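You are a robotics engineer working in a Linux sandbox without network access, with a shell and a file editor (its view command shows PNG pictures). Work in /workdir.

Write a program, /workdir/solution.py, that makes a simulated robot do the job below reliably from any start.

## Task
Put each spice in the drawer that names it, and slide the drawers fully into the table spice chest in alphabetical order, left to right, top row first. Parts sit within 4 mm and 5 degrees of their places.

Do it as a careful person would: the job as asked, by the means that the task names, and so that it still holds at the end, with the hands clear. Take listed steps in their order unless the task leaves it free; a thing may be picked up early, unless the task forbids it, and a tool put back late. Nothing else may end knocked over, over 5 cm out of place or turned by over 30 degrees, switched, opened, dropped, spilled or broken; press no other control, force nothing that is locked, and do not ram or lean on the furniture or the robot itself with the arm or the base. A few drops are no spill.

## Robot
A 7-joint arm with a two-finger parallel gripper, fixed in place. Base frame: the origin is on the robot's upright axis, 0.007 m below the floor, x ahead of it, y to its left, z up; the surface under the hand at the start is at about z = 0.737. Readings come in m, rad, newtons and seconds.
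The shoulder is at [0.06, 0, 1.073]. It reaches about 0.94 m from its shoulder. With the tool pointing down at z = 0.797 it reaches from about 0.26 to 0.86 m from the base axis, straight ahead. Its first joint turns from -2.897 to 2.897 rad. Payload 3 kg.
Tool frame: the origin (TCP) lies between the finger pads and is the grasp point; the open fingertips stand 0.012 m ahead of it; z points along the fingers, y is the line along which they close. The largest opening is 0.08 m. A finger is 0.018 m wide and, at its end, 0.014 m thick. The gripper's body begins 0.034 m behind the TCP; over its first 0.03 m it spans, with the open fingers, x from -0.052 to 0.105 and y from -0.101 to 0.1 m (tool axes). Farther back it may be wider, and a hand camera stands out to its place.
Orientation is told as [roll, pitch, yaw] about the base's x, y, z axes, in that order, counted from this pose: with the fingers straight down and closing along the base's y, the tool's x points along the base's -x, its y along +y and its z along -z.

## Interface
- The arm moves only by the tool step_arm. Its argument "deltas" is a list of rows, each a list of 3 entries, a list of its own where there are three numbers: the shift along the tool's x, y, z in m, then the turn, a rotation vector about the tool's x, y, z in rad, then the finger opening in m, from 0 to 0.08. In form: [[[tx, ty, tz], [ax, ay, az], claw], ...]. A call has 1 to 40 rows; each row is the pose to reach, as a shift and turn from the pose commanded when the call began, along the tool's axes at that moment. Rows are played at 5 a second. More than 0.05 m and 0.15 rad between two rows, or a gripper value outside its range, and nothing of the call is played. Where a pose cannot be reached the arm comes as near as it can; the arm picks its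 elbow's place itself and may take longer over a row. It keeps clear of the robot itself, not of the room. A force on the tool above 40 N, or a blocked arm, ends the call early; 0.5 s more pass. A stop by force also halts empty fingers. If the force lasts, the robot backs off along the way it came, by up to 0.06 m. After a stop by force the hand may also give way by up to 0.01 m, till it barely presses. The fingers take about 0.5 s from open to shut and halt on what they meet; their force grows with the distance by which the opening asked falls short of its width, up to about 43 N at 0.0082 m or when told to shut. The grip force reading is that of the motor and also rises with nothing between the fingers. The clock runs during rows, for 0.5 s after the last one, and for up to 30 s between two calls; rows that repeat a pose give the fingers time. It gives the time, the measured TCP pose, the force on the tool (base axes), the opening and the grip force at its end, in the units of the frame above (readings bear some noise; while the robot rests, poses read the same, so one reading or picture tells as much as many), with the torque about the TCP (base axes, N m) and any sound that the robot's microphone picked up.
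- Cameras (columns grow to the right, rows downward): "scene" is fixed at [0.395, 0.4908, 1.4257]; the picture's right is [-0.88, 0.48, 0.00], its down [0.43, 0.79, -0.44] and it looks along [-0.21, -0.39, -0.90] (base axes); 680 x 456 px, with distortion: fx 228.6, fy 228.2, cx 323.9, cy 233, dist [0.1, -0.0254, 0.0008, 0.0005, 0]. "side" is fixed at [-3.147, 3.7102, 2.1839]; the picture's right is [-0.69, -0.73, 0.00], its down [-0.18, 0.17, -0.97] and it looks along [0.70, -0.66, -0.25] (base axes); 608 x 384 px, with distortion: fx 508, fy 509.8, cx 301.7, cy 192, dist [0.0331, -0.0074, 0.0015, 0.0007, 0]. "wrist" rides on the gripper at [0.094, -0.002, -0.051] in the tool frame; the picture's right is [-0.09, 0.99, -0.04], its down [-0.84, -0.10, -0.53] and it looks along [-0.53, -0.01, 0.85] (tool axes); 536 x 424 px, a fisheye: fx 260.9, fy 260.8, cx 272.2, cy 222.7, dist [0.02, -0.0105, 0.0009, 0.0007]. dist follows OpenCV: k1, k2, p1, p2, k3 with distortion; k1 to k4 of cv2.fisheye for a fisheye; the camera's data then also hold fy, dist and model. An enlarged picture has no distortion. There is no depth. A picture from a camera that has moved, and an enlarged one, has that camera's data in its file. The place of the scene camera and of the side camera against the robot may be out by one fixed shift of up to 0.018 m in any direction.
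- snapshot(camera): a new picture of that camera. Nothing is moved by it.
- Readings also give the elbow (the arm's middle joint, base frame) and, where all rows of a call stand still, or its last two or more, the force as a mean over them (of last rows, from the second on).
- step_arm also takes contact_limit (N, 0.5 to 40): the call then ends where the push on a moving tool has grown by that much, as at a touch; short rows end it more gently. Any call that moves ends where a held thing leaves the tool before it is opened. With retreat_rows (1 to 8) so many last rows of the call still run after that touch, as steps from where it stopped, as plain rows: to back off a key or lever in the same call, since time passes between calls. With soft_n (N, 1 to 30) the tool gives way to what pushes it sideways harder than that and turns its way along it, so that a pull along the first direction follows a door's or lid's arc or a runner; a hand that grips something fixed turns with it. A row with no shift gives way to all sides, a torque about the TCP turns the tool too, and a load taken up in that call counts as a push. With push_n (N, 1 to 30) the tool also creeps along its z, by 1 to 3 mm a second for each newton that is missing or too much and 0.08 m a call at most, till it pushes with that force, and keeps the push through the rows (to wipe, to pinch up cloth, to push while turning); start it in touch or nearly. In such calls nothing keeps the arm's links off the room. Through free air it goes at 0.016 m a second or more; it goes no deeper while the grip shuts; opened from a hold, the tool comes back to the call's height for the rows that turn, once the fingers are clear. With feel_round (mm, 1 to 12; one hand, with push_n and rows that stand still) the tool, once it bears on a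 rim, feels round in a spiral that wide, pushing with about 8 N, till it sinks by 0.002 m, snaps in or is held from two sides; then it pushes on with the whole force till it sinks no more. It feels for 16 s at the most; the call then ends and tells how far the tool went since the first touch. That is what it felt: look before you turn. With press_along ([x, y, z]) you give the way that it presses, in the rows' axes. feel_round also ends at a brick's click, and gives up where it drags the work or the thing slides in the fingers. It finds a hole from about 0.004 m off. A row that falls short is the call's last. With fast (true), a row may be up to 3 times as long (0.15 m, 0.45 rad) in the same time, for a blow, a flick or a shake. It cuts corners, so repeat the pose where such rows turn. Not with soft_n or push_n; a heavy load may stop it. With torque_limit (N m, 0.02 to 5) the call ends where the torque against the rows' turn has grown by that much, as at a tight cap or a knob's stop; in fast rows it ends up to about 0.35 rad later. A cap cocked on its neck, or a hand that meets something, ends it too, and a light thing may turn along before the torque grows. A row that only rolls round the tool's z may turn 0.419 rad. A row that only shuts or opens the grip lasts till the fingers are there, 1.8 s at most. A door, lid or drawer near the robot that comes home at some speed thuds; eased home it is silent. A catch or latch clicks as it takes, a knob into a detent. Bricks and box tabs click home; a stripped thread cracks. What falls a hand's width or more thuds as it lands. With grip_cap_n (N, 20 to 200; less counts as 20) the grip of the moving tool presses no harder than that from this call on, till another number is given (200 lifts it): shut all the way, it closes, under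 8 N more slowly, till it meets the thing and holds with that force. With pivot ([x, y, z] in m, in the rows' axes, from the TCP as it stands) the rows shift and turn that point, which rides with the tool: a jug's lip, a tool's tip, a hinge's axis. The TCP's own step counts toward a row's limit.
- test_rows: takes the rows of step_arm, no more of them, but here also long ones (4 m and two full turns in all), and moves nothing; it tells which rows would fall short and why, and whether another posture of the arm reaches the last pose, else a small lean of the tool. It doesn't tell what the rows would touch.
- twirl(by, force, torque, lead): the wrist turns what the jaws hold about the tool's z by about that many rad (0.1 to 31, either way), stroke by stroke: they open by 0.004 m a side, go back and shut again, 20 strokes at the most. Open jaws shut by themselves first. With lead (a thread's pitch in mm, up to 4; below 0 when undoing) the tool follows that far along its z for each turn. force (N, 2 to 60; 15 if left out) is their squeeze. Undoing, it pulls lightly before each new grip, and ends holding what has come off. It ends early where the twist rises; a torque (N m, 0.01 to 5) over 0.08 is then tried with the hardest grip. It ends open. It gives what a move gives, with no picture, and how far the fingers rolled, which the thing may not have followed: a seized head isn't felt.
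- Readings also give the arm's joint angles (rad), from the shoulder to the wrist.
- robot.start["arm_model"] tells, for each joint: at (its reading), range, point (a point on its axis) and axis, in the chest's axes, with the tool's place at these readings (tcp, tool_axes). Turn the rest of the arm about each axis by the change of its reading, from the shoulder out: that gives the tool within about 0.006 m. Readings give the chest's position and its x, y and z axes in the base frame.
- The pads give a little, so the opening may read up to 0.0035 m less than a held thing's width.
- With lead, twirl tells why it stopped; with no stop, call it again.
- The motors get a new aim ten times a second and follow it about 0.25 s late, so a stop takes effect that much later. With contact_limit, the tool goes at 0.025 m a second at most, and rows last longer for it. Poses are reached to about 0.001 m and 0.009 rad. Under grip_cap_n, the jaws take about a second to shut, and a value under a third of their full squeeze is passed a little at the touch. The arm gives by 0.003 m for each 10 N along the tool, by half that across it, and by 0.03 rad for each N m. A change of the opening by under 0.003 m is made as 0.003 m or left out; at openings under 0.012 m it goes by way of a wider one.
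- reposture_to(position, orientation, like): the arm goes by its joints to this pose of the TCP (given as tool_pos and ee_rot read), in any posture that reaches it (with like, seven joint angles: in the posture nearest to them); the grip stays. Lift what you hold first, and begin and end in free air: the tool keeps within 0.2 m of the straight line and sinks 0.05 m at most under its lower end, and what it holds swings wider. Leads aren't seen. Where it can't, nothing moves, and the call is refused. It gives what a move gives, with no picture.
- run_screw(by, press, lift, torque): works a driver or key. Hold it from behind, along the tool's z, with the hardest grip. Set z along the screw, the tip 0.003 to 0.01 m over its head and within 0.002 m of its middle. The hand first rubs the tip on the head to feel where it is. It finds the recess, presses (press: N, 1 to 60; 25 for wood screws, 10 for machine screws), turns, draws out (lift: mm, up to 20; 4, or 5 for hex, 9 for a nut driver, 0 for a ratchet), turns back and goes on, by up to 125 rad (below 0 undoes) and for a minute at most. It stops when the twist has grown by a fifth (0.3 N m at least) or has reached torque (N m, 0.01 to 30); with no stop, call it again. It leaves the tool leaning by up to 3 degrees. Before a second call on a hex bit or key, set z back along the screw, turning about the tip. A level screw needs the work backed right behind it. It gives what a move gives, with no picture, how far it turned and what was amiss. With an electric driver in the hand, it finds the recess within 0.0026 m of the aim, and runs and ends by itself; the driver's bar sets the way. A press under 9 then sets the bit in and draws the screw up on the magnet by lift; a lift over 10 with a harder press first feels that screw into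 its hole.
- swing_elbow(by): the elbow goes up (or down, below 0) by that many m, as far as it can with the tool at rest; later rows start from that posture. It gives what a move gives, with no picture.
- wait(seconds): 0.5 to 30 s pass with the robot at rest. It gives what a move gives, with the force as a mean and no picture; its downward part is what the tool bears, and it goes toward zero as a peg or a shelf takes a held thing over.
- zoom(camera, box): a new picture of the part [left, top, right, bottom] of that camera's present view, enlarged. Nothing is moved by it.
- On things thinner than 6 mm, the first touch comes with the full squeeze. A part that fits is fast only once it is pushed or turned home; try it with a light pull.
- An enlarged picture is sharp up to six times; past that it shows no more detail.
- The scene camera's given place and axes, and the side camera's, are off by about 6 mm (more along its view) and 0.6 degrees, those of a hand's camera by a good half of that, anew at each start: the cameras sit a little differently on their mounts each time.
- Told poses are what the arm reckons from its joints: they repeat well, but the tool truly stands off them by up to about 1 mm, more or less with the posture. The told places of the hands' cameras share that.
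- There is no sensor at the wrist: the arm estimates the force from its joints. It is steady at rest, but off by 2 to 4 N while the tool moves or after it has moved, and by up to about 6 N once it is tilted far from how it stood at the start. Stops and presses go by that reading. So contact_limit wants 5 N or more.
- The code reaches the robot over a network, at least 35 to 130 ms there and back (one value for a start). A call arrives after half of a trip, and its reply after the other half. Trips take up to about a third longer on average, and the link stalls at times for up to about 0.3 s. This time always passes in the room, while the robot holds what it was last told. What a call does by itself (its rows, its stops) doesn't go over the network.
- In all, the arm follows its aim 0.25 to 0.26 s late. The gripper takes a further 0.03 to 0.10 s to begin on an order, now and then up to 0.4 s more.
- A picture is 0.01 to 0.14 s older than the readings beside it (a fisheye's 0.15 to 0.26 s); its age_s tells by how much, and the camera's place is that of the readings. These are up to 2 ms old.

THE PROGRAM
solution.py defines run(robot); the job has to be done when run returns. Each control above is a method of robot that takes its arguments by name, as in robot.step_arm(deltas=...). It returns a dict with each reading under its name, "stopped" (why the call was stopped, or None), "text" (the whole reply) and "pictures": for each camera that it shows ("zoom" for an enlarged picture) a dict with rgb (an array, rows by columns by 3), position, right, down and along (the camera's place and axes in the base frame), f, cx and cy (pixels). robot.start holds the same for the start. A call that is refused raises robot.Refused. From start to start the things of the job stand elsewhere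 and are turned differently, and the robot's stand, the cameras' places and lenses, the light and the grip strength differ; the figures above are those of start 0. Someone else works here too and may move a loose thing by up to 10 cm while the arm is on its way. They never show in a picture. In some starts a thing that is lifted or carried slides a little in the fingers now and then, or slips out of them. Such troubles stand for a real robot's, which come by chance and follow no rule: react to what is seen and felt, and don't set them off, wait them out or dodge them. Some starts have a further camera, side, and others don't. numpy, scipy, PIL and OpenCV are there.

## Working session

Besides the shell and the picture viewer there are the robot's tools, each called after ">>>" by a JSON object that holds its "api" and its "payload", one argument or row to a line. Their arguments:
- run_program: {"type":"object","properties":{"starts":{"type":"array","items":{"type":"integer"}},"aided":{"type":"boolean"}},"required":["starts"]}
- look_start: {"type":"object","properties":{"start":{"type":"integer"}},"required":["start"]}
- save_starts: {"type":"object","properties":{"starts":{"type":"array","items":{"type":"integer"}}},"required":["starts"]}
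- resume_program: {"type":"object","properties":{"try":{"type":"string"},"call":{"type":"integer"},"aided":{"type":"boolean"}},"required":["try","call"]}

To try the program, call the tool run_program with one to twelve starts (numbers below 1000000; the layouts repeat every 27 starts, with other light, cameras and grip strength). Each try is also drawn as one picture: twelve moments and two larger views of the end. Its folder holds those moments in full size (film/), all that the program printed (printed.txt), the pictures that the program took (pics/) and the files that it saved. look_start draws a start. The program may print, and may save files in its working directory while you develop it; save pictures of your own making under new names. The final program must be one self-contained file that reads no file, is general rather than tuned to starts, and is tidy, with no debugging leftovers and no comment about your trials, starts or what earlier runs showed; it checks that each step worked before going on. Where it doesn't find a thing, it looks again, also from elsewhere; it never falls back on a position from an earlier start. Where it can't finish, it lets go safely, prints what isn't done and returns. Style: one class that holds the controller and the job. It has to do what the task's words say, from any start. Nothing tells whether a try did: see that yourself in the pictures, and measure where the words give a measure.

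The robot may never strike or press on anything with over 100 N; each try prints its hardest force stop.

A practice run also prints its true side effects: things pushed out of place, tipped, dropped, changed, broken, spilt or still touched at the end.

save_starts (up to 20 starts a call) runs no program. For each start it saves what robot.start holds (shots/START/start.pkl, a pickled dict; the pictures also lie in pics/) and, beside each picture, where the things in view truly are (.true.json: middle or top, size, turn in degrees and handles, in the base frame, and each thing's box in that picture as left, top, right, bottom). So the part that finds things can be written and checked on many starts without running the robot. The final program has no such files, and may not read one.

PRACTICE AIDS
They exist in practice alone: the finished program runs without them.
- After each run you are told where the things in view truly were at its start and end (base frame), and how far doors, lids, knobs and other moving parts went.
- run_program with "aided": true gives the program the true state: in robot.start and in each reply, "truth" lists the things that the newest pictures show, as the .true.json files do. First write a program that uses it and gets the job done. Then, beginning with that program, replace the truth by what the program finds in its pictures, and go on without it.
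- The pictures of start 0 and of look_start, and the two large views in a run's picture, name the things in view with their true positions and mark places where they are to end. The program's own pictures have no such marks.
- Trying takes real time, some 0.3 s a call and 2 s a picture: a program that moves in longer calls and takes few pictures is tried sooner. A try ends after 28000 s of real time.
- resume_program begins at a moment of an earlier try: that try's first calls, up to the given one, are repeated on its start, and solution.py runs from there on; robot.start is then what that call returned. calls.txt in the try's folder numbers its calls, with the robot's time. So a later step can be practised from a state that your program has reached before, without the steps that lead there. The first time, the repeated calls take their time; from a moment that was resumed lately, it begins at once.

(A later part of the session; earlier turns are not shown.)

```bash
cd /workdir && ls && cat dev/build.sh && wc -l src/*.py && cat src/a_head.py src/b_models.py src/c_arm.py
```

```text
cache
data
dev
pics
runs
shots
solution.py
src
start0
view
#!/bin/bash
cd /workdir; cat src/[a-y]_*.py > dev/core.py; if [ -n "$1" ]; then cat dev/core.py "$@" > solution.py; fi
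  119 src/a_head.py
  148 src/b_models.py
  418 src/c_arm.py
   76 src/d_table.py
  210 src/e_sight.py
  259 src/f_find.py
  201 src/g_plan.py
  333 src/h_job.py
 1764 total
"""Fill six spice drawers and slide them into the spice chest in alphabetical order."""

from collections import Counter
from itertools import islice, product, takewhile
from types import SimpleNamespace

import cv2
import numpy as np
from scipy import fft, ndimage, signal
from scipy.optimize import linear_sum_assignment
from scipy.spatial import ConvexHull
from scipy.spatial.transform import Rotation

MM = 1e-3
NAMES = sorted(["chilli", "cinnamon", "garlic", "ginger", "nutmeg", "turmeric"])
UP = np.array([0.0, 0.0, 1.0])
FINGERS_DOWN = np.diag([-1.0, 1.0, -1.0, 1.0])
EASY_POSTURE = (-0.2, 0.0, 2.3, 0.0, 1.04)
HAND_BODY = np.array([(-0.021, -0.103, -0.135), (0.021, 0.103, -0.034)])
FINGERTIP = np.array([(-9, 0, 9), (-6, 0, 12), (6, 0, 12), (9, 0, 9)]) * MM
FINGER_THICKNESS = 14.5 * MM
WIDE_OPEN = 0.08
HOVER = 0.06
FLUSH = 1.5 * MM
SQUARE = 0.3
MOST_TRIES = 9

# How far a thing may be off in a fit: its shift (m) and its turn (rad), along its own axes.
ON_PLANE = (0.005, 0.005, 0, 0, 0, 0.15)
ANY_WAY = (0.005, 0.005, 0.005, 0.15, 0.15, 0.15)


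class Setback(Exception):
    """A step did not work."""


# Frames: 4 x 4 matrices, single or stacked.

def frame(position=(0.0, 0.0, 0.0), turn=(0.0, 0.0, 0.0)):
    """The frame at a position, turned by a rotation vector."""
    position, turn = np.broadcast_arrays(np.asarray(position, float), np.asarray(turn, float))
    out = np.zeros(position.shape[:-1] + (4, 4))
    matrices = Rotation.from_rotvec(turn.reshape(-1, 3).copy()).as_matrix()
    out[..., :3, :3] = matrices.reshape(out.shape[:-2] + (3, 3))
    out[..., :3, 3] = position
    out[..., 3, 3] = 1.0
    return out


def about(axis, angle):
    """A turn about the axis 0, 1 or 2."""
    return frame(turn=np.multiply.outer(angle, np.eye(3)[axis]))


def place(pose, points):
    """Points of a frame, told in the frame's parent."""
    points = np.asarray(points, float)
    origin = pose[..., :3, 3] if points.ndim == 1 else pose[..., None, :3, 3]
    return points @ np.swapaxes(pose[..., :3, :3], -1, -2) + origin


def unit(vectors):
    return vectors / (np.linalg.norm(vectors, axis=-1, keepdims=True) + 1e-12)


def dot(a, b):
    return np.sum(a * b, axis=-1)


def wrap(angle, period=2 * np.pi):
    return (angle + period / 2) % period - period / 2


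def heading(angle):
    return np.stack([np.cos(angle), np.sin(angle), np.zeros_like(angle)], axis=-1)


def yaw_of(pose):
    """How far a roughly upright frame is turned about the vertical."""
    return np.arctan2(pose[..., 1, 0] - pose[..., 0, 1], pose[..., 0, 0] + pose[..., 1, 1])


def turn_of(pose):
    return Rotation.from_matrix(pose[..., :3, :3]).as_rotvec()


def gap(a, b):
    """The distance and the angle between frames."""
    between = np.linalg.inv(a) @ b
    return np.linalg.norm(between[..., :3, 3], axis=-1), np.linalg.norm(turn_of(between), axis=-1)


def grid(*axes):
    """All combinations of the values, as one flat array for each axis."""
    return [values.ravel() for values in np.meshgrid(*axes, indexing="ij")]


def raised(poses, height):
    return frame(np.multiply.outer(height, UP)) @ poses


def box_skin(low, high, spacing, sides=1):
    """Points that cover the faces of a box; with 2 sides its edges, with 3 its corners."""
    axes = [np.linspace(a, b, int(np.ceil((b - a) / spacing)) + 1) for a, b in zip(low, high)]
    points = np.stack(grid(*axes), axis=1)
    return points[(np.isclose(points, low) | np.isclose(points, high)).sum(axis=1) >= sides]


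def barrier(distance, least, fade):
    """A cost that is infinite under a least distance and fades beyond it."""
    return np.where(distance < least, np.inf, 1.5 * np.exp(-np.maximum(distance - least, 0) / fade))


def box_distance(points, low, high):
    """The signed distance of points from a box."""
    beyond = np.array([np.maximum(a - along, along - b) for along, a, b in zip(np.moveaxis(points, -1, 0), low, high)])
    return np.sqrt((np.maximum(beyond, 0.0) ** 2).sum(axis=0)) + np.minimum(beyond.max(axis=0), 0.0)


# The shapes of the things, in mm at their nominal size. Each stands on its xy plane. For the chest and the
# drawers, x runs to the right as seen from the front and y to the rear.

def rectangle(axis, level, first, second):
    """The edges of a rectangle that lies across an axis."""
    corners = [np.insert([float(first[i]), second[k]], axis, level) for i, k in ((0, 0), (1, 0), (1, 1), (0, 1))]
    return list(zip(corners, corners[1:] + corners[:1]))


def mirrored(edges):
    return [*np.array(edges, float), *np.array(edges) * (-1, 1, 1)]


def along_edges(edges, spacing):
    """Points along straight edges, and the direction at each."""
    starts, ends = np.array(edges, float).transpose(1, 0, 2)
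    counts = np.maximum(1, np.round(np.linalg.norm(ends - starts, axis=1) / spacing)).astype(int)
    shares = np.concatenate([(np.arange(count) + 0.8) / (count + 0.6) for count in counts])
    starts, spans = np.repeat(starts, counts, axis=0), np.repeat(ends - starts, counts, axis=0)
    return (starts + shares[:, None] * spans) * MM, unit(spans)


def angular_shape(kind, edges, spacing, boxes, level):
    """A shape with fixed edges. Its level is the height of the outline that it shows from above."""
    points, directions = along_edges(edges, spacing)
    boxes = np.array(boxes) * MM
    return SimpleNamespace(kind=kind, points=points, directions=directions, parts=None, boxes=boxes, level=level * MM,
                           bounds=np.array([boxes[:, 0].min(axis=0), boxes[:, 1].max(axis=0)]))


def turned(start, end, radii):
    """Rings of points on a solid of revolution; the rings lie closer towards its ends."""
    start, end = np.array(start, float), np.array(end, float)
    across = unit(np.cross(end - start, (1, 0, 0)))
    ring = heading(np.arange(20) * np.pi / 10)[:, :2] @ [across, unit(np.cross(end - start, across))]
    centres = start + np.outer(np.sin(np.linspace(0, np.pi / 2, len(radii))) ** 2, end - start)
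    return (centres[:, None] + np.multiply.outer(radii, ring)).reshape(-1, 3) * MM


def spice_shape(kind, *parts):
    """A shape made of convex parts, with its length along y."""
    bounds = np.array([np.vstack(parts).min(axis=0), np.vstack(parts).max(axis=0)])
    return SimpleNamespace(kind=kind, parts=parts, boxes=bounds[None], bounds=bounds, level=0.45 * bounds[1, 2])


TABLE_HALF = np.array([0.43, 0.65])
SLOTS = np.array([(x, -42.5, z) for z in (73.9, 32.0) for x in (-55.1, 0.0, 55.1)]) * MM
CHEST = angular_shape(
    "chest",
    [edge for x, y, z in SLOTS / MM for edge in rectangle(1, y, (x - 24.3, x + 24.3), (z, z + 35.05))]
    + rectangle(2, 119.3, (-56, 56), (-25.2, 3.2)) + rectangle(2, 118.7, (-92, 92), (-45.5, 45.5))[1:]
    + rectangle(2, 0.1, (-95, 95), (-47, 48))
    + mirrored([((0, -45.5, 109.0), (92, -45.5, 109.0)), ((0, -42.5, 20.3), (85.8, -42.5, 20.3)),
                ((85.8, -42.5, 20.3), (85.8, -42.5, 109.0)), ((85.8, 43.1, 20.3), (85.8, 43.1, 109.0)),
                ((85.8, -42.5, 20.3), (85.8, 43.1, 20.3))]),
    8, [((-92, -45.5, 109.0), (92, 45.5, 118.7)), ((-85.8, -42.5, 0), (85.8, 43.1, 109.0)),
        ((-95, -47, 0), (95, 48, 20.3))], 119.0)
DRAWER = angular_shape(
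    "drawer",
    rectangle(2, 33.5, (-23.25, 23.25), (0, 6.2)) + rectangle(1, 0, (-21.1, 21.1), (19.3, 30.7))
    + rectangle(2, 3.75, (-19.5, 19.5), (53.4, 66.5))[::2]
    + mirrored([((0, 0, 0), (23.25, 0, 0)), ((23.25, 0, 0), (23.25, 0, 33.5)), ((23.25, 6.2, 0), (23.25, 6.2, 33.5)),
                ((23.25, 6.2, 33.5), (23.25, 73.5, 33.5)), ((19.65, 6.2, 33.5), (19.65, 73.5, 33.5)),
                ((23.25, 6.2, 0), (23.25, 73.5, 0)), ((23.25, 73.5, 33.5), (20.9, 79.1, 31)),
                ((0, 79.1, 31), (19.65, 79.1, 31)), ((0, 75.4, 31), (19.65, 75.4, 31)),
                ((0, 79.1, 2.1), (19.65, 79.1, 2.1)), ((19.65, 6.2, 3.75), (19.65, 6.2, 33.5)),
                ((0, 6.2, 3.75), (19.65, 6.2, 3.75))]),
    4, [((-23.25, 0, 0), (23.25, 6.2, 33.5)), ((-23.25, 0, 0), (-19.65, 73.5, 33.5)),
        ((19.65, 0, 0), (23.25, 73.5, 33.5)), ((-20.9, 75.4, 2.1), (20.9, 79.1, 31)),
        ((-23.25, 0, 0), (23.25, 73.5, 3.75)), ((-6, -15.2, 7), (6, 0, 19))], 33.5)
BOARD = angular_shape("board", rectangle(2, 10, (-43, 43), (-109, 109)) + rectangle(2, 0, (-43, 43), (-109, 109)),
                      8, [((-43, -109, 0), (43, 109, 10))], 10)
OVAL = np.sin(np.linspace(0.05, np.pi - 0.05, 9))
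SPICES = {shape.kind: shape for shape in [
    spice_shape("chilli", turned((0, -17, 9.5), (0, 26.7, 3), (4.5, 7.3, 8.6, 8.1, 6.7, 4.9, 3.1, 1.3, 0.3)),
                turned((0, -17, 9.5), (0, -26, 11), (2.4, 2))),
    spice_shape("cinnamon", *(turned((x, -28, z), (x, 28, z), (5, 5)) for x, z in ((-4.9, 5), (4.9, 5), (0, 13.6)))),
    spice_shape("garlic", turned((0, 0, 0), (0, 0, 24), (5, 8, 12, 14.6, 14.6, 11.8, 7.5, 3.5, 2))),
    spice_shape("ginger", turned((-3.5, -23, 7.5), (-7, 18, 7.5), 7.8 * OVAL),
                turned((-7, 12.5, 7.5), (-8.5, 24.8, 7.5), 5 * OVAL),
                turned((0.3, 2.3, 7.5), (13.7, 13.3, 7.5), 5.5 * OVAL),
                turned((2, -9.7, 7.5), (10.7, -17, 7.5), 4.7 * OVAL)),
    spice_shape("nutmeg", turned((0, -12.8, 9.7), (0, 12.8, 9.7), 9.9 * OVAL)),
    spice_shape("turmeric", turned((0, -24.3, 7.3), (0, 24.3, 7.3), (0.7, 4.6, 7.4, 7.4, 7.4, 7.4, 7.4, 4.6, 0.7)))]}
# Redness and blueness against the table, and brightness against the ground, as logarithms.
TINTS = {"chilli": (0.83, 0.12, -0.53), "cinnamon": (0.39, -0.14, -0.82), "garlic": (0.0, 0.07, 0.06),
         "ginger": (0.14, -0.22, -0.3), "nutmeg": (0.21, -0.14, -0.75), "turmeric": (0.42, -0.67, -0.6)}
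CAVITY = np.array([(-19.65, 6.2, 3.75), (19.65, 75.4, 33.5)]) * MM
FLOOR_MIDDLE = np.r_[CAVITY.mean(axis=0)[:2], CAVITY[0, 2]]
KNOB_TIP = np.array([0, -15.2, 13]) * MM
# How far a drawer stands out of the chest when it is lined up with its slot, and at most when it stays in it.
LINED_UP = 110 * MM
LODGED = 51 * MM


def is_long(shape):
    breadth, length, _ = np.ptp(shape.bounds, axis=0)
    return length > 1.5 * breadth


def hidden_by(boxes, points, eye):
    """Which points the boxes hide from an eye."""
    ray = eye - points + 1e-12
    first, second = (boxes[:, None, 0] - points) / ray, (boxes[:, None, 1] - points) / ray
    enter, leave = np.minimum(first, second).max(axis=2), np.maximum(first, second).min(axis=2)
    return ((leave > enter) & (leave > 0) & (enter < 1)).any(axis=0)


def contour(shape, eye):
    """The points of a shape's edges that show from an eye, and the edge's direction at each."""
    if shape.parts is None:
        shown = ~hidden_by(shape.boxes + np.array([[0.4], [-0.4]]) * MM, shape.points, eye)
        return shape.points[shown], shape.directions[shown]
    across = unit(np.cross(eye, (0.01, 1.0, 0.0)))
    screen = np.stack([across, unit(np.cross(eye, across))], axis=1)
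    hulls = [ConvexHull(part @ screen) for part in shape.parts]
    points, directions = along_edges(np.vstack([part[hull.simplices] for part, hull in zip(shape.parts, hulls)]) / MM, 2)
    depths = [(points @ screen @ hull.equations[:, :2].T + hull.equations[:, 2]).max(axis=1) for hull in hulls]
    shown = np.flatnonzero(np.min(depths, axis=0) > -0.1 * MM)
    shown = shown[np.unique(np.round(points[shown] @ screen / (1.5 * MM)), axis=0, return_index=True)[1]]
    return points[shown], directions[shown]


def edge_field(image, faint, blur=0.8):
    """For each pixel its colour edge as a complex number: twice the angle of its normal, of size 1 well above faint."""
    tone = cv2.GaussianBlur(np.log(image + 12.0), (0, 0), blur)
    slope = cv2.Sobel(tone, -1, 1, 0, scale=1 / 8) + 1j * cv2.Sobel(tone, -1, 0, 1, scale=1 / 8)
    return (slope ** 2).mean(axis=2) / ((abs(slope) ** 2).mean(axis=2) + faint ** 2)


def sample(image, spots):
    """The values of an image at pixel positions of any array shape."""
    values = cv2.remap(image, spots.reshape(len(spots), -1, 2).astype(np.float32), None, cv2.INTER_LINEAR)
    return values.reshape(spots.shape[:-1] + image.shape[2:])


def lettering(name, width):
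    """A name in bold capitals as a picture of its ink, so many pixels wide."""
    letters = []
    for letter in name.upper():
        ink = cv2.putText(np.zeros((120, 120), np.uint8), letter, (20, 95), cv2.FONT_HERSHEY_SIMPLEX, 3, 255, 14)
        left, top, across, down = cv2.boundingRect(ink)
        breadth = {"I": 15, "L": 50, "T": 54, "E": 56, "G": 66, "O": 66, "M": 71}.get(letter, 61)
        letters.append(np.pad(cv2.resize(ink[top:top + down, left:left + across], (breadth, 69)), ((10, 10), (6, 6))))
    ink = np.hstack(letters).astype(np.float32)
    return cv2.resize(ink, None, fx=width / ink.shape[1], fy=width / ink.shape[1], interpolation=cv2.INTER_AREA)


class SpiceChestJob:
    """The controller of the arm, its sight, and the job."""

    def __init__(self, robot):
        self.robot = robot
        self.note(robot.start)
        self.aim = self.tool.copy()
        self.claw = WIDE_OPEN
        self.measure_arm(robot.start)
        self.mount_error = np.eye(4)
        self.lens = self.as_view(robot.start["pictures"]["wrist"])
        self.mount = np.linalg.inv(self.tool) @ self.lens.told
        self.hand_skin = self.outline_hand()
        self.table = self.shoulder[2] - 0.343
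        self.table_pose = None
        self.scale = 1.03
        self.things = []
        self.held = None
        self.chest = None
        self.white = np.zeros(3)
        self.failed = []
        self.front_colours = {}
        self.lifted = set()
        self.filled = set()
        self.protrusion = {}
        self.tries = Counter()
        self.moves = Counter()

    # The arm's model.

    def measure_arm(self, start):
        """Take the links' lengths from the arm's own description."""
        model = start["arm_model"]
        points, axes = np.array(model["point"]), np.array(model["axis"])
        hand = np.array(model["tcp"]) - points[5]
        self.shoulder = points[1] + start["chest position"]
        self.limits = np.array(model["range"])
        self.upper_arm = np.linalg.norm(points[3] - points[1])
        self.forearm = np.linalg.norm(points[5] - points[3])
        self.forearm_kink = np.arccos(unit(points[5] - points[3]) @ axes[4])
        self.hand_length = hand @ axes[6]
        self.hand_offset = np.linalg.norm(hand - self.hand_length * axes[6])

    def forward(self, joints):
        """The tool's pose for joint angles, single or stacked."""
        model = self.robot.start["arm_model"]
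        poses = frame(self.robot.start["chest position"])
        turns = np.moveaxis(joints - model["at"], -1, 0)
< truncated lines 338-450 >
... gap(failed, poses)
            cost += 3 * np.exp(-(distance / 0.1) ** 2 - (angle / 0.35) ** 2)
        return cost

    # Moving.

    def note(self, reply):
        """Keep the readings of a reply."""
        self.reply = reply
        turn = Rotation.from_euler("xyz", reply["ee_rot"]).as_rotvec()
        self.tool = frame(reply["tool_pos"], turn) @ FINGERS_DOWN
        self.opening = reply["opening"]

    def as_rows(self, poses):
        relative = np.linalg.inv(self.aim) @ poses
        return [[shift.tolist(), turn.tolist(), float(self.claw)]
                for shift, turn in zip(relative[:, :3, 3], turn_of(relative))]

    def in_reach(self, way):
        """Whether the arm, from its present posture, can follow a way as far as rows can tell its turn."""
        rows = self.as_rows(way[::-1][::len(way) // 40 + 1][::-1])
        for before, row in zip(rows, rows[1:]):
            if np.linalg.norm(np.subtract(row[1], before[1])) > np.pi:
                row[1] = (row[1] - 2 * np.pi * unit(np.array(row[1]))).tolist()
        rows = list(takewhile(lambda row: np.linalg.norm(row[1]) < 4.6, rows))
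        return "would fall short" not in self.robot.test_rows(deltas=rows)["text"]

    def play(self, poses, **options):
        """Move through poses that lie a row apart. True if the tool got to the last one."""
        while len(poses):
            count = min(40, len(poses))
            count = max(1, int(np.cumprod(gap(self.aim, poses[:count])[1] < 3.0).sum()))
            self.note(self.robot.step_arm(deltas=self.as_rows(poses[:count]), **options))
            self.aim, poses = poses[count - 1], poses[count:]
            distance, angle = gap(self.aim, self.tool)
            if self.reply["stopped"] or distance > 4 * MM or angle > 0.04:
                self.aim = self.tool.copy()
                return False
            drift = np.linalg.inv(self.aim) @ self.tool
            self.aim = self.aim @ frame(0.25 * drift[:3, 3], 0.25 * turn_of(drift))
        return True

    def slide(self, goal, step=0.02, rest=1, **options):
        """Move straight to a pose, by at most a step in each row."""
        whole = np.linalg.inv(self.aim) @ goal
        distance, angle = gap(self.aim, goal)
        count = int(np.ceil(max(distance / step, angle / min(0.12, 6 * step), 1)))
        share = np.minimum(np.arange(1, count + rest + 1) / count, 1.0)[:, None]
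        return self.play(self.aim @ frame(share * whole[:3, 3], share * turn_of(whole)), **options)

    def set_claw(self, opening, rows=2, **options):
        self.claw = float(np.clip(opening, 0.0, WIDE_OPEN))
        self.note(self.robot.step_arm(deltas=self.as_rows(np.stack([self.aim] * rows)), **options))

    def as_station(self, pose, roll):
        """A pose as radius, bearing, height, yaw against the bearing (on the wrist's side) and lean."""
        position, upright = pose[:3, 3], pose @ FINGERS_DOWN
        yaw, bearing = yaw_of(upright), self.bearing(position)
        lean = turn_of(about(2, -yaw) @ upright)
        return np.array([self.radius(position), bearing, position[2], wrap(yaw - bearing + roll) - roll, *lean[:2]])

    def through(self, stations, step):
        """The rows of a smooth way through stations."""
        def poses(at):
            position = self.shoulder * (1, 1, 0) + at[:, :1] * heading(at[:, 1]) + at[:, 2:3] * UP
            lean = frame(turn=np.pad(at[:, 4:], ((0, 0), (0, 1))))
            return frame(position) @ about(2, at[:, 1] + at[:, 3]) @ lean @ FINGERS_DOWN

        fine = np.vstack([np.linspace(a, b, 12) for a, b in zip(stations, stations[1:])])
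        way = poses(fine)
        distance, angle = gap(way[:-1], way[1:])
        rows = np.r_[0, np.cumsum(np.maximum(distance / step, angle / min(0.14, 5 * step)) + 1e-9)]
        count = int(rows[-1]) + 3
        pace = np.minimum(np.minimum(np.arange(1, count + 1), np.arange(count, 0, -1)) / 3, 1.0)
        at = np.cumsum(pace) / pace.sum() * rows[-1]
        return poses(np.stack([np.interp(at, rows, column) for column in fine.T], axis=1))

    def routes(self, goal, step):
        """Clear ways to a pose, the plainest first. A load is kept from passing over other things."""
        start = self.as_station(self.aim, self.reply["joint angles"][6])
        end = self.as_station(goal, self.posture(goal[None]).roll[0])
        more = [self.outline_fingers(max(self.opening, self.claw))]
        if self.held:
            more.append(place(self.held.in_hand, box_skin(*self.held.shape.bounds * self.held.size, 0.012)))
        ends = np.stack([self.aim, goal])
        room_at_ends = np.minimum(self.hand_clearance(ends, more) - 1.5 * MM, 7 * MM)
        arm_room = min(0.012, self.arm_clearance(self.posture(ends)).min() - 5 * MM)
        lowest = min(start[2], end[2])
        levels = [None, max(start[2], end[2])] + [self.table + h for h in (0.1, 0.14, 0.19, 0.25)
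                                                  if self.table + h > lowest + 0.015]
        plans = {}
        for level, first, last in product(levels, *[(0, 0.06, -0.06, 0.12, -0.12, 0.2, 0.3)] * 2):
            stations = np.array([start, start, start, end, end, end])
            if level is not None:
                stations[1:5, 2] = np.maximum(stations[1:5, 2], level)
            stations[2:4, 0] -= first, last
            if any(shift and radius < 0.3 for shift, radius in zip((first, last), stations[2:4, 0])):
                continue
            legs = np.diff(stations, axis=0)
            cost = np.hypot(legs[:, 0], legs[:, 1] * stations[1:, 0]).sum() + 0.3 * (abs(first) + abs(last))
            cost += abs(legs[:, 2]).sum() * (8 if self.held else 1)
            if self.held:
                cost += 0.1 * self.overflight(place(self.through(stations, 0.03), more[1][::5]))
            plans[stations.round(2).tobytes()] = cost, stations
        tight = []
        for cost, stations in sorted(plans.values(), key=lambda plan: plan[0]):
            way = self.through(stations, 0.015)
            posture = self.posture(way)
            if not np.isfinite(posture.strain[2:]).all() or self.arm_clearance(posture).min() < arm_room:
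                continue
            from_ends = np.linalg.norm(way[:, None, :3, 3] - ends[:, :3, 3], axis=-1)
            wanted = np.minimum(0.014, (room_at_ends + 0.1 * from_ends).min(axis=1))
            room = self.hand_clearance(way, more)
            if (room >= wanted).all():
                yield self.through(stations, step)
            elif (room >= np.minimum(wanted, 3 * MM)).all():
                tight.append((cost + 50 * np.maximum(wanted - room, 0).sum(), stations))
        for _, stations in sorted(tight, key=lambda plan: plan[0]):
            yield self.through(stations, step)

    def overflight(self, points):
        """In how many rows of a way any of the points is above another thing."""
        above = np.zeros(len(points))
        for thing in self.things:
            if thing is not self.held and thing.shape is not BOARD:
                low, high = (thing.shape.bounds * thing.size)[:, :2]
                distance = box_distance(place(np.linalg.inv(thing.pose), points)[..., :2], low, high)
                above += np.clip(1 - distance.min(axis=1) / 0.025, 0, 1)
        return above.sum()

    def travel(self, goal, *onward):
        """Go through free air to a pose from which the onward poses are in reach. True if the tool got there."""
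        _, _, upper_twist, _, lower_twist, _, _ = np.abs(self.reply["joint angles"])
        if (upper_twist > 1.1 or lower_twist > 1.6) and gap(self.aim, goal)[0] > 0.05 and not self.held:
            self.unwind()
        for attempt in range(2):
            way = None
            for way in islice(self.routes(goal, 0.022 if self.held else 0.04), 20 if self.held or attempt else 2):
                if self.in_reach(np.array([*way, *onward])):
                    arrived = self.play(np.array([*way, goal, goal]))
                    if arrived or self.reply["stopped"]:
                        return arrived
                    break
            if way is None or attempt or self.held:
                break
            self.unwind()
        return False

    def unwind(self):
        """With an empty hand, go by the joints to an easy posture high over the table."""
        for _ in range(4):
            now = np.array(self.reply["joint angles"])
            easy = np.r_[self.bearing(self.tool[:3, 3]), EASY_POSTURE, np.clip(now[4] + now[6], *0.7 * self.limits[6])]
            leads = np.array(list(product((0.5, 0, 1), repeat=4)))[:, (0, 1, 0, 2, 3, 3, 3)]
            vias = now + leads * (easy - now)
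            ways = np.concatenate([np.linspace(now, vias, 13, axis=1), np.linspace(vias, easy, 13, axis=1)[:, 1:]], 1)
            poses = self.forward(ways)
            gone = np.cumsum(np.linalg.norm(np.diff(poses[..., :3, 3], axis=1), axis=-1), axis=1)
            for index in np.argsort(gone[:, -1]):
                room = self.hand_clearance(poses[index, 1:], [self.outline_fingers(self.opening)])
                if (room > np.minimum(0.02 + 0.2 * gone[index], 0.06)).all():
                    for pose, joints in zip(poses[index, 6::6], ways[index, 6::6]):
                        turn = Rotation.from_matrix((pose @ FINGERS_DOWN)[:3, :3]).as_euler("xyz")
                        self.note(self.robot.reposture_to(
                            position=pose[:3, 3].tolist(), orientation=turn.tolist(), like=joints.tolist()))
                        self.aim = self.tool.copy()
                    return
            self.back_off()

    def back_off(self):
        """Move the hand a little way up, or else off the chest."""
        front = -self.chest.pose[:3, 1] if self.chest else UP
        ways = unit(np.array([UP, -self.aim[:3, 2], UP + front, front]))
        poses = frame(np.multiply.outer(np.linspace(0.01, 0.05, 5), ways)) @ self.aim
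        skin = np.vstack([self.hand_skin, self.outline_fingers(self.opening)])
        room = self.clearance(place(poses, skin), self.loose_drawers() + self.of_shape(BOARD, *SPICES.values()), table=False)
        self.slide(poses[-1, np.minimum(room.min(axis=-1), 2 * MM).sum(axis=0).argmax()])

    # Pictures.

    def as_view(self, picture, on_hand=True):
        """A picture with its camera's data, and a mask of the pixels that the hand leaves free."""
        axes = np.stack([picture["right"], picture["down"], picture["along"]], axis=1)
        view = SimpleNamespace(
            rgb=picture["rgb"], told=frame(picture["position"], Rotation.from_matrix(axes).as_rotvec()),
            focal=np.array([picture["f"], picture.get("fy", picture["f"])]),
            middle=np.array([picture["cx"], picture["cy"]]), model=picture.get("model"), dist=picture.get("dist"),
            on_hand=on_hand, free=np.ones(picture["rgb"].shape[:2], np.uint8))
        if on_hand:
            tool = np.linalg.inv(self.camera(view)) @ self.tool
            sections = self.outline_fingers(self.opening).reshape(-1, 2, 9, 3)
            parts = [sections[k:k + 2, side].reshape(-1, 3) for k in range(len(sections) - 1) for side in (0, 1)]
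            parts += [box_skin((0.0, y, -0.08), (0.021, y + 0.02, -0.034), 1) for y in np.arange(-5, 5) * 0.02]
            for part in parts:
                grown = (part[:, None] + 2 * MM * np.vstack([np.eye(3), -np.eye(3)])).reshape(-1, 3)
                cv2.fillConvexPoly(view.free, cv2.convexHull(self.pixels(view, place(tool, grown)).astype(np.int32)), 0)
        return self.with_slopes(view)

    @staticmethod
    def with_slopes(view):
        """Add to a view its brightness slopes, and the slope under which an edge is lost in the grain."""
        smooth = cv2.GaussianBlur(view.rgb.astype(np.float32), (0, 0), 0.6 if view.dist is not None else 0.9)
        view.slopes = [cv2.Sobel(smooth, -1, 1 - k, k, scale=1 / 8) for k in (0, 1)]
        view.inner = cv2.erode(view.free, np.ones((7, 7), np.uint8), borderValue=0)
        steepness = np.linalg.norm(view.slopes[0][::3, ::3], axis=-1)
        view.noise = 2.0 * np.median(steepness) + 0.6
        view.faint = 1.5 * view.noise / (np.median(smooth[::3, ::3]) + 12.0)
        return view

    def camera(self, view):
        return view.told @ self.mount_error if view.on_hand else view.told

    @staticmethod
    def pixels(view, points):
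        """Where points of the camera's frame show in a view."""
        flat = points[..., :2] / np.maximum(points[..., 2:], 1e-3)
        if view.model == "fisheye":
            angle = np.arctan2(np.linalg.norm(points[..., :2], axis=-1), points[..., 2])[..., None]
            flat = unit(points[..., :2]) * angle * np.polyval(np.r_[view.dist[::-1], 1.0], angle ** 2)
        elif view.dist is not None:
            flat = flat * np.polyval([view.dist[1], view.dist[0], 1.0], np.minimum(dot(flat, flat), 4.0))[..., None]
        return flat * view.focal + view.middle

    def project(self, view, points):
        return self.pixels(view, place(np.linalg.inv(self.camera(view)), points))

    def snapshot(self):
        return self.as_view(self.robot.snapshot(camera="wrist")["pictures"]["wrist"])

    def close_up(self, target, reach):
        """An enlarged picture of what lies within reach of a point."""
        centre = place(np.linalg.inv(self.tool @ self.mount @ self.mount_error), target)
        across = unit(np.cross(centre, (0, 1, 0)))
        rim = centre + reach * heading(np.arange(16) * np.pi / 8)[:, :2] @ [across, unit(np.cross(centre, across))]
        spots = self.pixels(self.lens, rim)
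        size = np.array(self.lens.rgb.shape[1::-1])
        low = np.clip(spots.min(axis=0), 0, size - 40)
        high = np.clip(spots.max(axis=0), low + 39, size - 1)
        box = [int(value) for value in (*low, *high)]
        return self.as_view(self.robot.zoom(camera="wrist", box=box)["pictures"]["zoom"])

    def go_look(self, target, eye, yaw=None):
        """Bring the hand's camera to a place from which it sees a target, with the hand near a yaw."""
        ahead = unit(target - eye)
        right = unit(np.cross(heading(self.bearing(target)) - 0.5 * UP * np.sign(ahead[2]), ahead) + 1e-6)
        facing = frame(eye)
        facing[:3, :3] = np.stack([right, np.cross(ahead, right), ahead], axis=1)
        spin, nod = grid(np.arange(24) * np.pi / 12, (0.0, 0.2, 0.4))
        poses = facing @ about(2, spin) @ about(0, -nod) @ np.linalg.inv(self.mount @ self.mount_error)
        posture = self.posture(poses)
        room = np.minimum(self.hand_clearance(poses, [self.outline_fingers(WIDE_OPEN)]), self.arm_clearance(posture))
        cost = posture.strain + 0.5 * nod + np.exp(-posture.bend / 0.2) + np.where(room < 0.025, np.inf, 0)
        if yaw is None:
            cost += 0.3 * abs(posture.roll - self.reply["joint angles"][6])
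        else:
            cost += 1.5 * abs(wrap(yaw_of(poses @ FINGERS_DOWN) - yaw))
        return any(np.isfinite(cost[index]) and self.travel(poses[index]) for index in np.argsort(cost)[:3])
```

```bash
cd /workdir && cat src/h_job.py
```

```text
    # Handling.

    def go(self, goal, *onward):
        """Travel to a pose, with the load if there is one."""
        arrived = self.travel(goal, *onward)
        self.check_load()
        if not arrived:
            self.failed.append(goal)
            raise Setback("the arm did not get there")

    def has_slipped(self):
        """Whether the fingers have closed up to the opening asked, or the robot tells that the load has left."""
        squeeze, at_first = self.opening - self.claw, self.held.width - self.claw
        return squeeze < min(0.3 * at_first, 3 * MM) or "left" in (self.reply["stopped"] or "")

    def check_load(self):
        """Follow the load, and raise a setback if it has left the fingers."""
        if self.held:
            self.held.pose = self.tool @ self.held.in_hand
            if self.has_slipped():
                lost, self.held = self.held, None
                self.filled.discard(lost.name)
                lost.pose = frame((*lost.pose[:2, 3], self.table)) @ about(2, yaw_of(lost.pose))
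                raise Setback("it slipped out of the fingers")

    def come_over(self, thing, grip, top_view):
        """Hover over a grip and look again. The grip follows if the thing lies a little otherwise than thought."""
        self.claw = grip.opening
        self.go(raised(grip.pose, HOVER), grip.pose)
        view = self.close_up(self.middle(thing), 0.07 if thing.shape is DRAWER else 0.05)
        before = thing.pose
        if thing.shape is DRAWER:
            score = self.fit([view], thing, (3, 2, 1.5, 1, 1), ON_PLANE) - 0.15
        else:
            ray = self.middle(thing) - self.camera(top_view)[:3, 3]
            grounds = self.ground(self.middle(thing) + 0.03 * heading(np.arange(8) * np.pi / 4))
            fits = []
            for height in np.unique(np.linspace(grounds.min(), grounds.max(), 3)) - self.ground(self.middle(thing)):
                thing.pose = frame(ray * height / ray[2]) @ before
                self.fit([top_view, view], thing, (3, 2, 1.5, 1, 1), ANY_WAY)
                fits.append((self.fit([view], thing, (1.5,), (1e-4,)), thing.pose))
            score, thing.pose = max(fits, key=lambda fit: fit[0])
        self.log("hover", thing, score)
        if score < 0.38:
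            thing.pose = before
            self.failed.append(grip.pose)
            raise Setback("it is not where it was")
        if thing.shape is DRAWER:
            grip.pose = thing.pose @ np.linalg.inv(grip.in_hand)

    def pinch(self, shape, by_ends=False):
        """Shut the fingers gently on a spice; on the brittle cinnamon only a little way under its width."""
        width = np.ptp(shape.bounds, axis=0)[int(by_ends)] * self.scale
        self.set_claw(width - 4.3 * MM if shape.kind == "cinnamon" else 0.0, rows=3, grip_cap_n=20)

    def pick(self, thing, grip):
        """From above, go down to a grip, shut the fingers and lift."""
        self.claw = grip.opening
        distance, angle = gap(self.aim, raised(grip.pose, HOVER))
        if distance > 0.012 or angle > 0.1:
            self.go(raised(grip.pose, HOVER))
        self.slide(raised(grip.pose, 0.04), step=0.01, rest=0)
        if not self.slide(grip.pose, step=0.005, contact_limit=8):
            if gap(self.tool, grip.pose)[0] > 4 * MM:
                self.failed.append(grip.pose)
                raise Setback("the fingers did not get down")
            self.slide(raised(self.aim, MM))
        if thing.shape is DRAWER:
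            self.set_claw(0.0, rows=3, grip_cap_n=40)
            slack = 4 * MM
        else:
            self.pinch(thing.shape, by_ends=abs(grip.in_hand[1, 1]) > 0.7)
            slack = 7 * MM + 0.04 * gap(grip.pose @ grip.in_hand, thing.pose)[1]
        self.log("grip", thing, (self.opening, grip.width, self.claw, self.reply["gripper_force"]))
        if not max(grip.width - slack, self.claw + 0.5 * MM) < self.opening < grip.width + 4 * MM:
            self.failed.append(grip.pose)
            self.set_claw(grip.opening)
            raise Setback("the fingers did not take it")
        thing.in_hand, thing.width, self.held = grip.in_hand, self.opening, thing
        self.slide(raised(self.aim, 0.03), step=0.007)
        self.check_load()

    def let_go(self, spare):
        self.check_load()
        self.set_claw(self.opening + spare, rows=3)
        self.held = None

    def set_down(self, pose):
        """Set the load on the table with the tool at a pose, and lift the hand off it."""
        self.go(raised(pose, 0.03), pose)
        self.slide(raised(pose, 0.5 * MM), step=0.004, contact_limit=6)
        self.let_go(0.014)
        self.slide(raised(self.aim, HOVER))

    def move_aside(self, *suspects):
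        """Carry a thing to where it is easier to work with: the first of the suspects that were tried least."""
        thing = min(filter(None, suspects), key=lambda suspect: self.moves[suspect.shape.kind, suspect.name])
        thing, view = self.find(thing.shape, thing.name)
        grips = self.drawer_grips if thing.shape is DRAWER else self.spice_grips
        grip = self.cheapest(grips(thing), self.parking(thing))
        if grip:
            self.log("aside", thing, grip)
            self.come_over(thing, grip, view)
            self.pick(thing, grip)
            self.set_down(grip.sequel.pose)
        self.moves[thing.shape.kind, thing.name] += 1

    def recover(self):
        """After a setback, get the hand clear and set down what it holds."""
        self.back_off()
        for _ in range(3):
            if self.held:
                grip = SimpleNamespace(pose=self.aim, in_hand=self.held.in_hand, opening=self.opening + 0.014)
                try:
                    self.set_down(self.parking(self.held)(grip).pose)
                except Setback:
                    self.back_off()
        if self.held:
            self.slide(raised(self.aim, self.table - self.held.pose[2, 3]), step=0.005, contact_limit=6)
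            self.held = None
            self.let_go(0.014)
            self.back_off()

    # The job.

    def look_inside(self, name):
        """Look into a drawer, and note it as filled if its spice lies on its floor."""
        for _ in range(3):
            drawer, view = self.find(DRAWER, name)
            spice = self.spice_inside(drawer, view)
            if spice.score > 0.5 and spice.end_room > MM or not is_long(spice.shape) or not self.settle(drawer):
                break
        if spice.score + self.clutter(drawer, view) > 1.0:
            self.filled.add(name)
            self.forget(self.known(SPICES[name], name))

    def settle(self, drawer):
        """Pinch just above each end of a drawer, and draw in a spice that leans on the rim. True if there was one."""
        flip, tilt = grid((0, np.pi), np.arange(-4, 5) * 0.15)
        for end, inwards in zip(CAVITY[:, 1] * self.scale, (1, -1)):
            spot = frame((0, end + inwards * 4 * MM, CAVITY[1, 2] * self.scale + 14 * MM))
            poses = drawer.pose @ spot @ about(2, np.pi / 2 + flip) @ about(1, tilt) @ FINGERS_DOWN
            costs = self.effort(poses, 0.06, [drawer], self.of_shape(SPICES[drawer.name])) + 3 * tilt ** 2
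            self.claw, pose = 0.06, poses[costs.argmin()]
            if not np.isfinite(costs.min()) or not self.travel(raised(pose, 0.04)):
                continue
            self.slide(pose, step=0.005, contact_limit=6)
            self.pinch(SPICES[drawer.name])
            caught = self.claw + 1.5 * MM < self.opening < 0.04 and self.reply["gripper_force"] > 2
            self.log("pinch", drawer, self.opening)
            if caught:
                self.slide(frame(0.03 * inwards * drawer.pose[:3, 1] + 2 * MM * UP) @ self.aim, step=0.003)
            self.set_claw(0.06)
            self.slide(raised(self.aim, 0.04))
            if caught:
                return True
        return False

    def fill(self, name):
        """One go at putting a spice into its drawer."""
        drawer = self.known(DRAWER, name) or self.find(DRAWER, name)[0]
        spice = self.known(SPICES[name], name)
        if name in self.lifted and (spice is None or np.linalg.norm(self.middle(spice) - self.middle(drawer)) < 0.1):
            self.look_inside(name)
            drawer = self.known(DRAWER, name)
        if name in self.filled:
            return
        if not any(self.drawer_grips(drawer, by_front=True)) and not self.moves[DRAWER.kind, name]:
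            return self.move_aside(drawer)
        spice, view = self.find(SPICES[name], name)
        if not self.check_neighbours():
            return

        def release(grip):
            return self.release_over(drawer, spice, grip)

        grip = self.cheapest(self.spice_grips(spice, SQUARE), release)
        crowding = [other for other in self.drawers_near(self.middle(spice), 0.075)
                    if not self.moves[DRAWER.kind, other.name]]
        if crowding and (grip is None or grip.cost > 5):
            return self.move_aside(*crowding)
        if grip:
            self.log("fill", spice, grip)
            self.come_over(spice, grip, view)
            alike = (other for other in self.spice_grips(spice, SQUARE) if gap(other.pose, self.aim)[1] < 0.2)
            grip = self.cheapest(alike, release)
        if grip is None:
            return self.ease_filling(spice, drawer)
        self.lifted.add(name)
        self.pick(spice, grip)
        grip.width = self.opening
        target = release(grip)
        self.go(target.above, target.pose)
        view = self.covered(self.close_up(self.middle(drawer), 0.07), [spice])
        if not self.refit([view], drawer, (3, 2, 1.5, 1, 1), ON_PLANE, 0.6):
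            drawer, _ = self.find(DRAWER, name)
            target = release(grip)
            if not np.isfinite(target.cost):
                raise Setback("the drawer has been moved out of the spice's reach")
            self.go(target.above, target.pose)
        target = release(grip)
        self.slide(target.above)
        self.slide(target.pose, step=0.005, contact_limit=6)
        self.log("release", spice, self.check_load())
        self.let_go(8 * MM)
        self.slide(target.above)
        self.look_inside(name)
        if name not in self.filled:
            raise Setback("the spice does not show in its drawer")

    def ease_filling(self, spice, drawer):
        """No grip brings a spice into its drawer: move whatever is most in the way."""
        over = frame(FLOOR_MIDDLE * self.scale + 0.06 * UP) @ about(2, (-np.pi / 2, np.pi / 2)) @ FINGERS_DOWN
        neighbours = self.drawers_near(self.middle(spice), 0.13)
        if self.effort(drawer.pose @ over, 0.03).min() > 2.5:
            self.move_aside(drawer, spice, *neighbours)
        elif any(self.spice_grips(spice)):
            self.move_aside(spice, drawer, *neighbours)
        else:
            self.move_aside(*neighbours, spice)

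    def drawers_near(self, point, reach):
        """The loose drawers within reach of a point, the nearest first."""
        def distance(drawer):
            return np.hypot(*(self.middle(drawer) - point)[:2])

        return sorted((drawer for drawer in self.loose_drawers() if distance(drawer) < reach), key=distance)

    def insert(self, name):
        """One go at carrying a drawer to its slot and setting it in as far as the hand can."""
        if self.tries[self.insert, name] > 1 or not self.protrusion:
            self.inspect_chest()
        was_filled = name in self.filled
        drawer, view = self.find(DRAWER, name)
        if was_filled and name not in self.filled or not self.check_neighbours():
            return
        grip = self.cheapest(self.drawer_grips(drawer, by_front=True), lambda grip: self.entry(drawer, grip))
        if grip is None:
            in_the_way = [other for other in self.drawers_near(self.slot(name, 0.07)[:3, 3], 0.11) if other is not drawer]
            suspects = (*in_the_way, drawer) if self.is_barred(drawer) else (drawer, *in_the_way)
            return self.move_aside(*suspects, *self.drawers_near(self.middle(drawer), 0.13))
        self.log("shelve", drawer, grip)
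        self.come_over(drawer, grip, view)
        self.pick(drawer, grip)
        outs = np.linspace(LINED_UP * self.scale, grip.sequel.out, 6)
        self.go(*self.slot(name, outs) @ np.linalg.inv(drawer.in_hand))
        for attempt in range(3):
            hand = self.line_up(drawer)
            self.slide(self.slot(name, 84 * MM * self.scale) @ hand, step=0.005)
            self.slide(self.slot(name, grip.sequel.out) @ hand, step=0.004, contact_limit=6 + attempt)
            out = -(np.linalg.inv(self.slot(name)) @ self.tool @ drawer.in_hand)[1, 3]
            if out < (LODGED + 2 * MM) * self.scale or self.has_slipped():
                break
            self.slide(self.slot(name, LINED_UP * self.scale) @ hand, step=0.005)
        else:
            self.failed.append(self.aim)
            self.filled.discard(name)
            raise Setback("the drawer does not go into its slot")
        self.held, drawer.pose, self.protrusion[name] = None, self.resting(name, min(out, 0.06)), out
        self.set_claw(drawer.width + 8 * MM, rows=3)
        self.log("in", drawer, out)
        self.slide(self.slot(name, out + 0.05) @ hand, step=0.012)
        self.inspect_chest()

    def measure_hold(self, drawer, view):
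        """Measure how a held drawer sits in the fingers; it may have slid between them."""
        expected, fits = drawer.pose, []
        for slid in product((0,), np.arange(-6, 7, 3) * MM, np.arange(-27, 4, 3) * MM):
            drawer.pose = expected @ frame(slid)
            score = self.fit([view], drawer, (2, 1.5, 1, 0.7), (MM, 2 * MM, 2 * MM))
            fits.append((score - min(15 * gap(expected, drawer.pose)[0], 0.1), drawer.pose))
        score, drawer.pose = max(fits, key=lambda fit: fit[0])
        self.log("refit", drawer, score)
        if score < 0.55:
            raise Setback("the drawer sits askew in the fingers")
        drawer.in_hand = np.linalg.inv(self.tool) @ drawer.pose

    def line_up(self, drawer):
        """Bring a held drawer exactly in front of its slot. Gives the tool's pose in the drawer's frame."""
        self.check_load()
        view = self.close_up(self.middle(drawer), 0.06)
        self.measure_hold(drawer, view)
        if place(np.linalg.inv(drawer.pose), view.told[:3, 3])[1] < 0:
            edges = self.edges_near(view, self.chest, 3 * MM)
            if edges and edges.support.mean() < 0.5:
                raise Setback("the chest is not where it was")
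            self.refit([view], self.chest, (3, 2, 1.5, 1, 0.7), (2 * MM, 2 * MM, 0.5 * MM, 0, 0, 0.01), 0.6)
        hand = np.linalg.inv(drawer.in_hand)
        self.slide(self.slot(drawer.name, LINED_UP * self.scale) @ hand, step=0.005)
        return hand

    def push_home(self, name):
        """Push a drawer in by its knob with the shut fingers. They rise at first, to lift a sunken front."""
        drawer, out = self.known(DRAWER, name), self.protrusion[name]
        push = self.push(drawer, out)
        if not np.isfinite(push.cost):
            raise Setback("the fingers can't get at the knob")
        sunk = (place(self.slot(name, out), KNOB_TIP) - place(self.resting(name, out), KNOB_TIP))[2] + 2 * MM
        self.set_claw(0.0, grip_cap_n=20)
        outs = np.linspace(out + 0.012, -MM, int(out / (2.5 * MM)) + 7)
        lifts = np.interp(outs, (min(out - 0.015, 0.034), out), (0.0, -sunk))
        way = raised(self.slot(name, outs), lifts) @ push.pose
        self.go(way[0], way[-1])
        self.play(np.array([*way, way[-1]]), contact_limit=7)
        self.log("home", drawer, (np.linalg.inv(self.slot(name)) @ self.tool @ np.linalg.inv(push.pose))[1, 3])
        self.slide(self.slot(name, out + 0.012) @ push.pose)
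        self.inspect_chest()

    def open_steps(self):
        """The steps that are not done, in their order."""
        steps = [(self.fill, name) for name in NAMES if name not in self.filled]
        for name in NAMES:
            if self.protrusion.get(name, np.inf) > FLUSH:
                steps.append((self.push_home if name in self.protrusion else self.insert, name))
        return steps

    def run(self):
        """Do the job, and tell what is left undone."""
        try:
            self.look_round()
            while steps := [step for step in self.open_steps() if self.tries[step] < MOST_TRIES]:
                action, name = steps[0]
                self.tries[action, name] += 1
                try:
                    action(name)
                except (Setback, self.robot.Refused) as setback:
                    print(f"{name}: {setback}")
                    self.recover()
            self.travel(self.overview(0.0))
        except (Setback, self.robot.Refused) as setback:
            print(f"Stopped: {setback}")
        for action, name in self.open_steps():
            print(f"Not done: {action.__name__.replace('_', ' ')} the {name} drawer")
```

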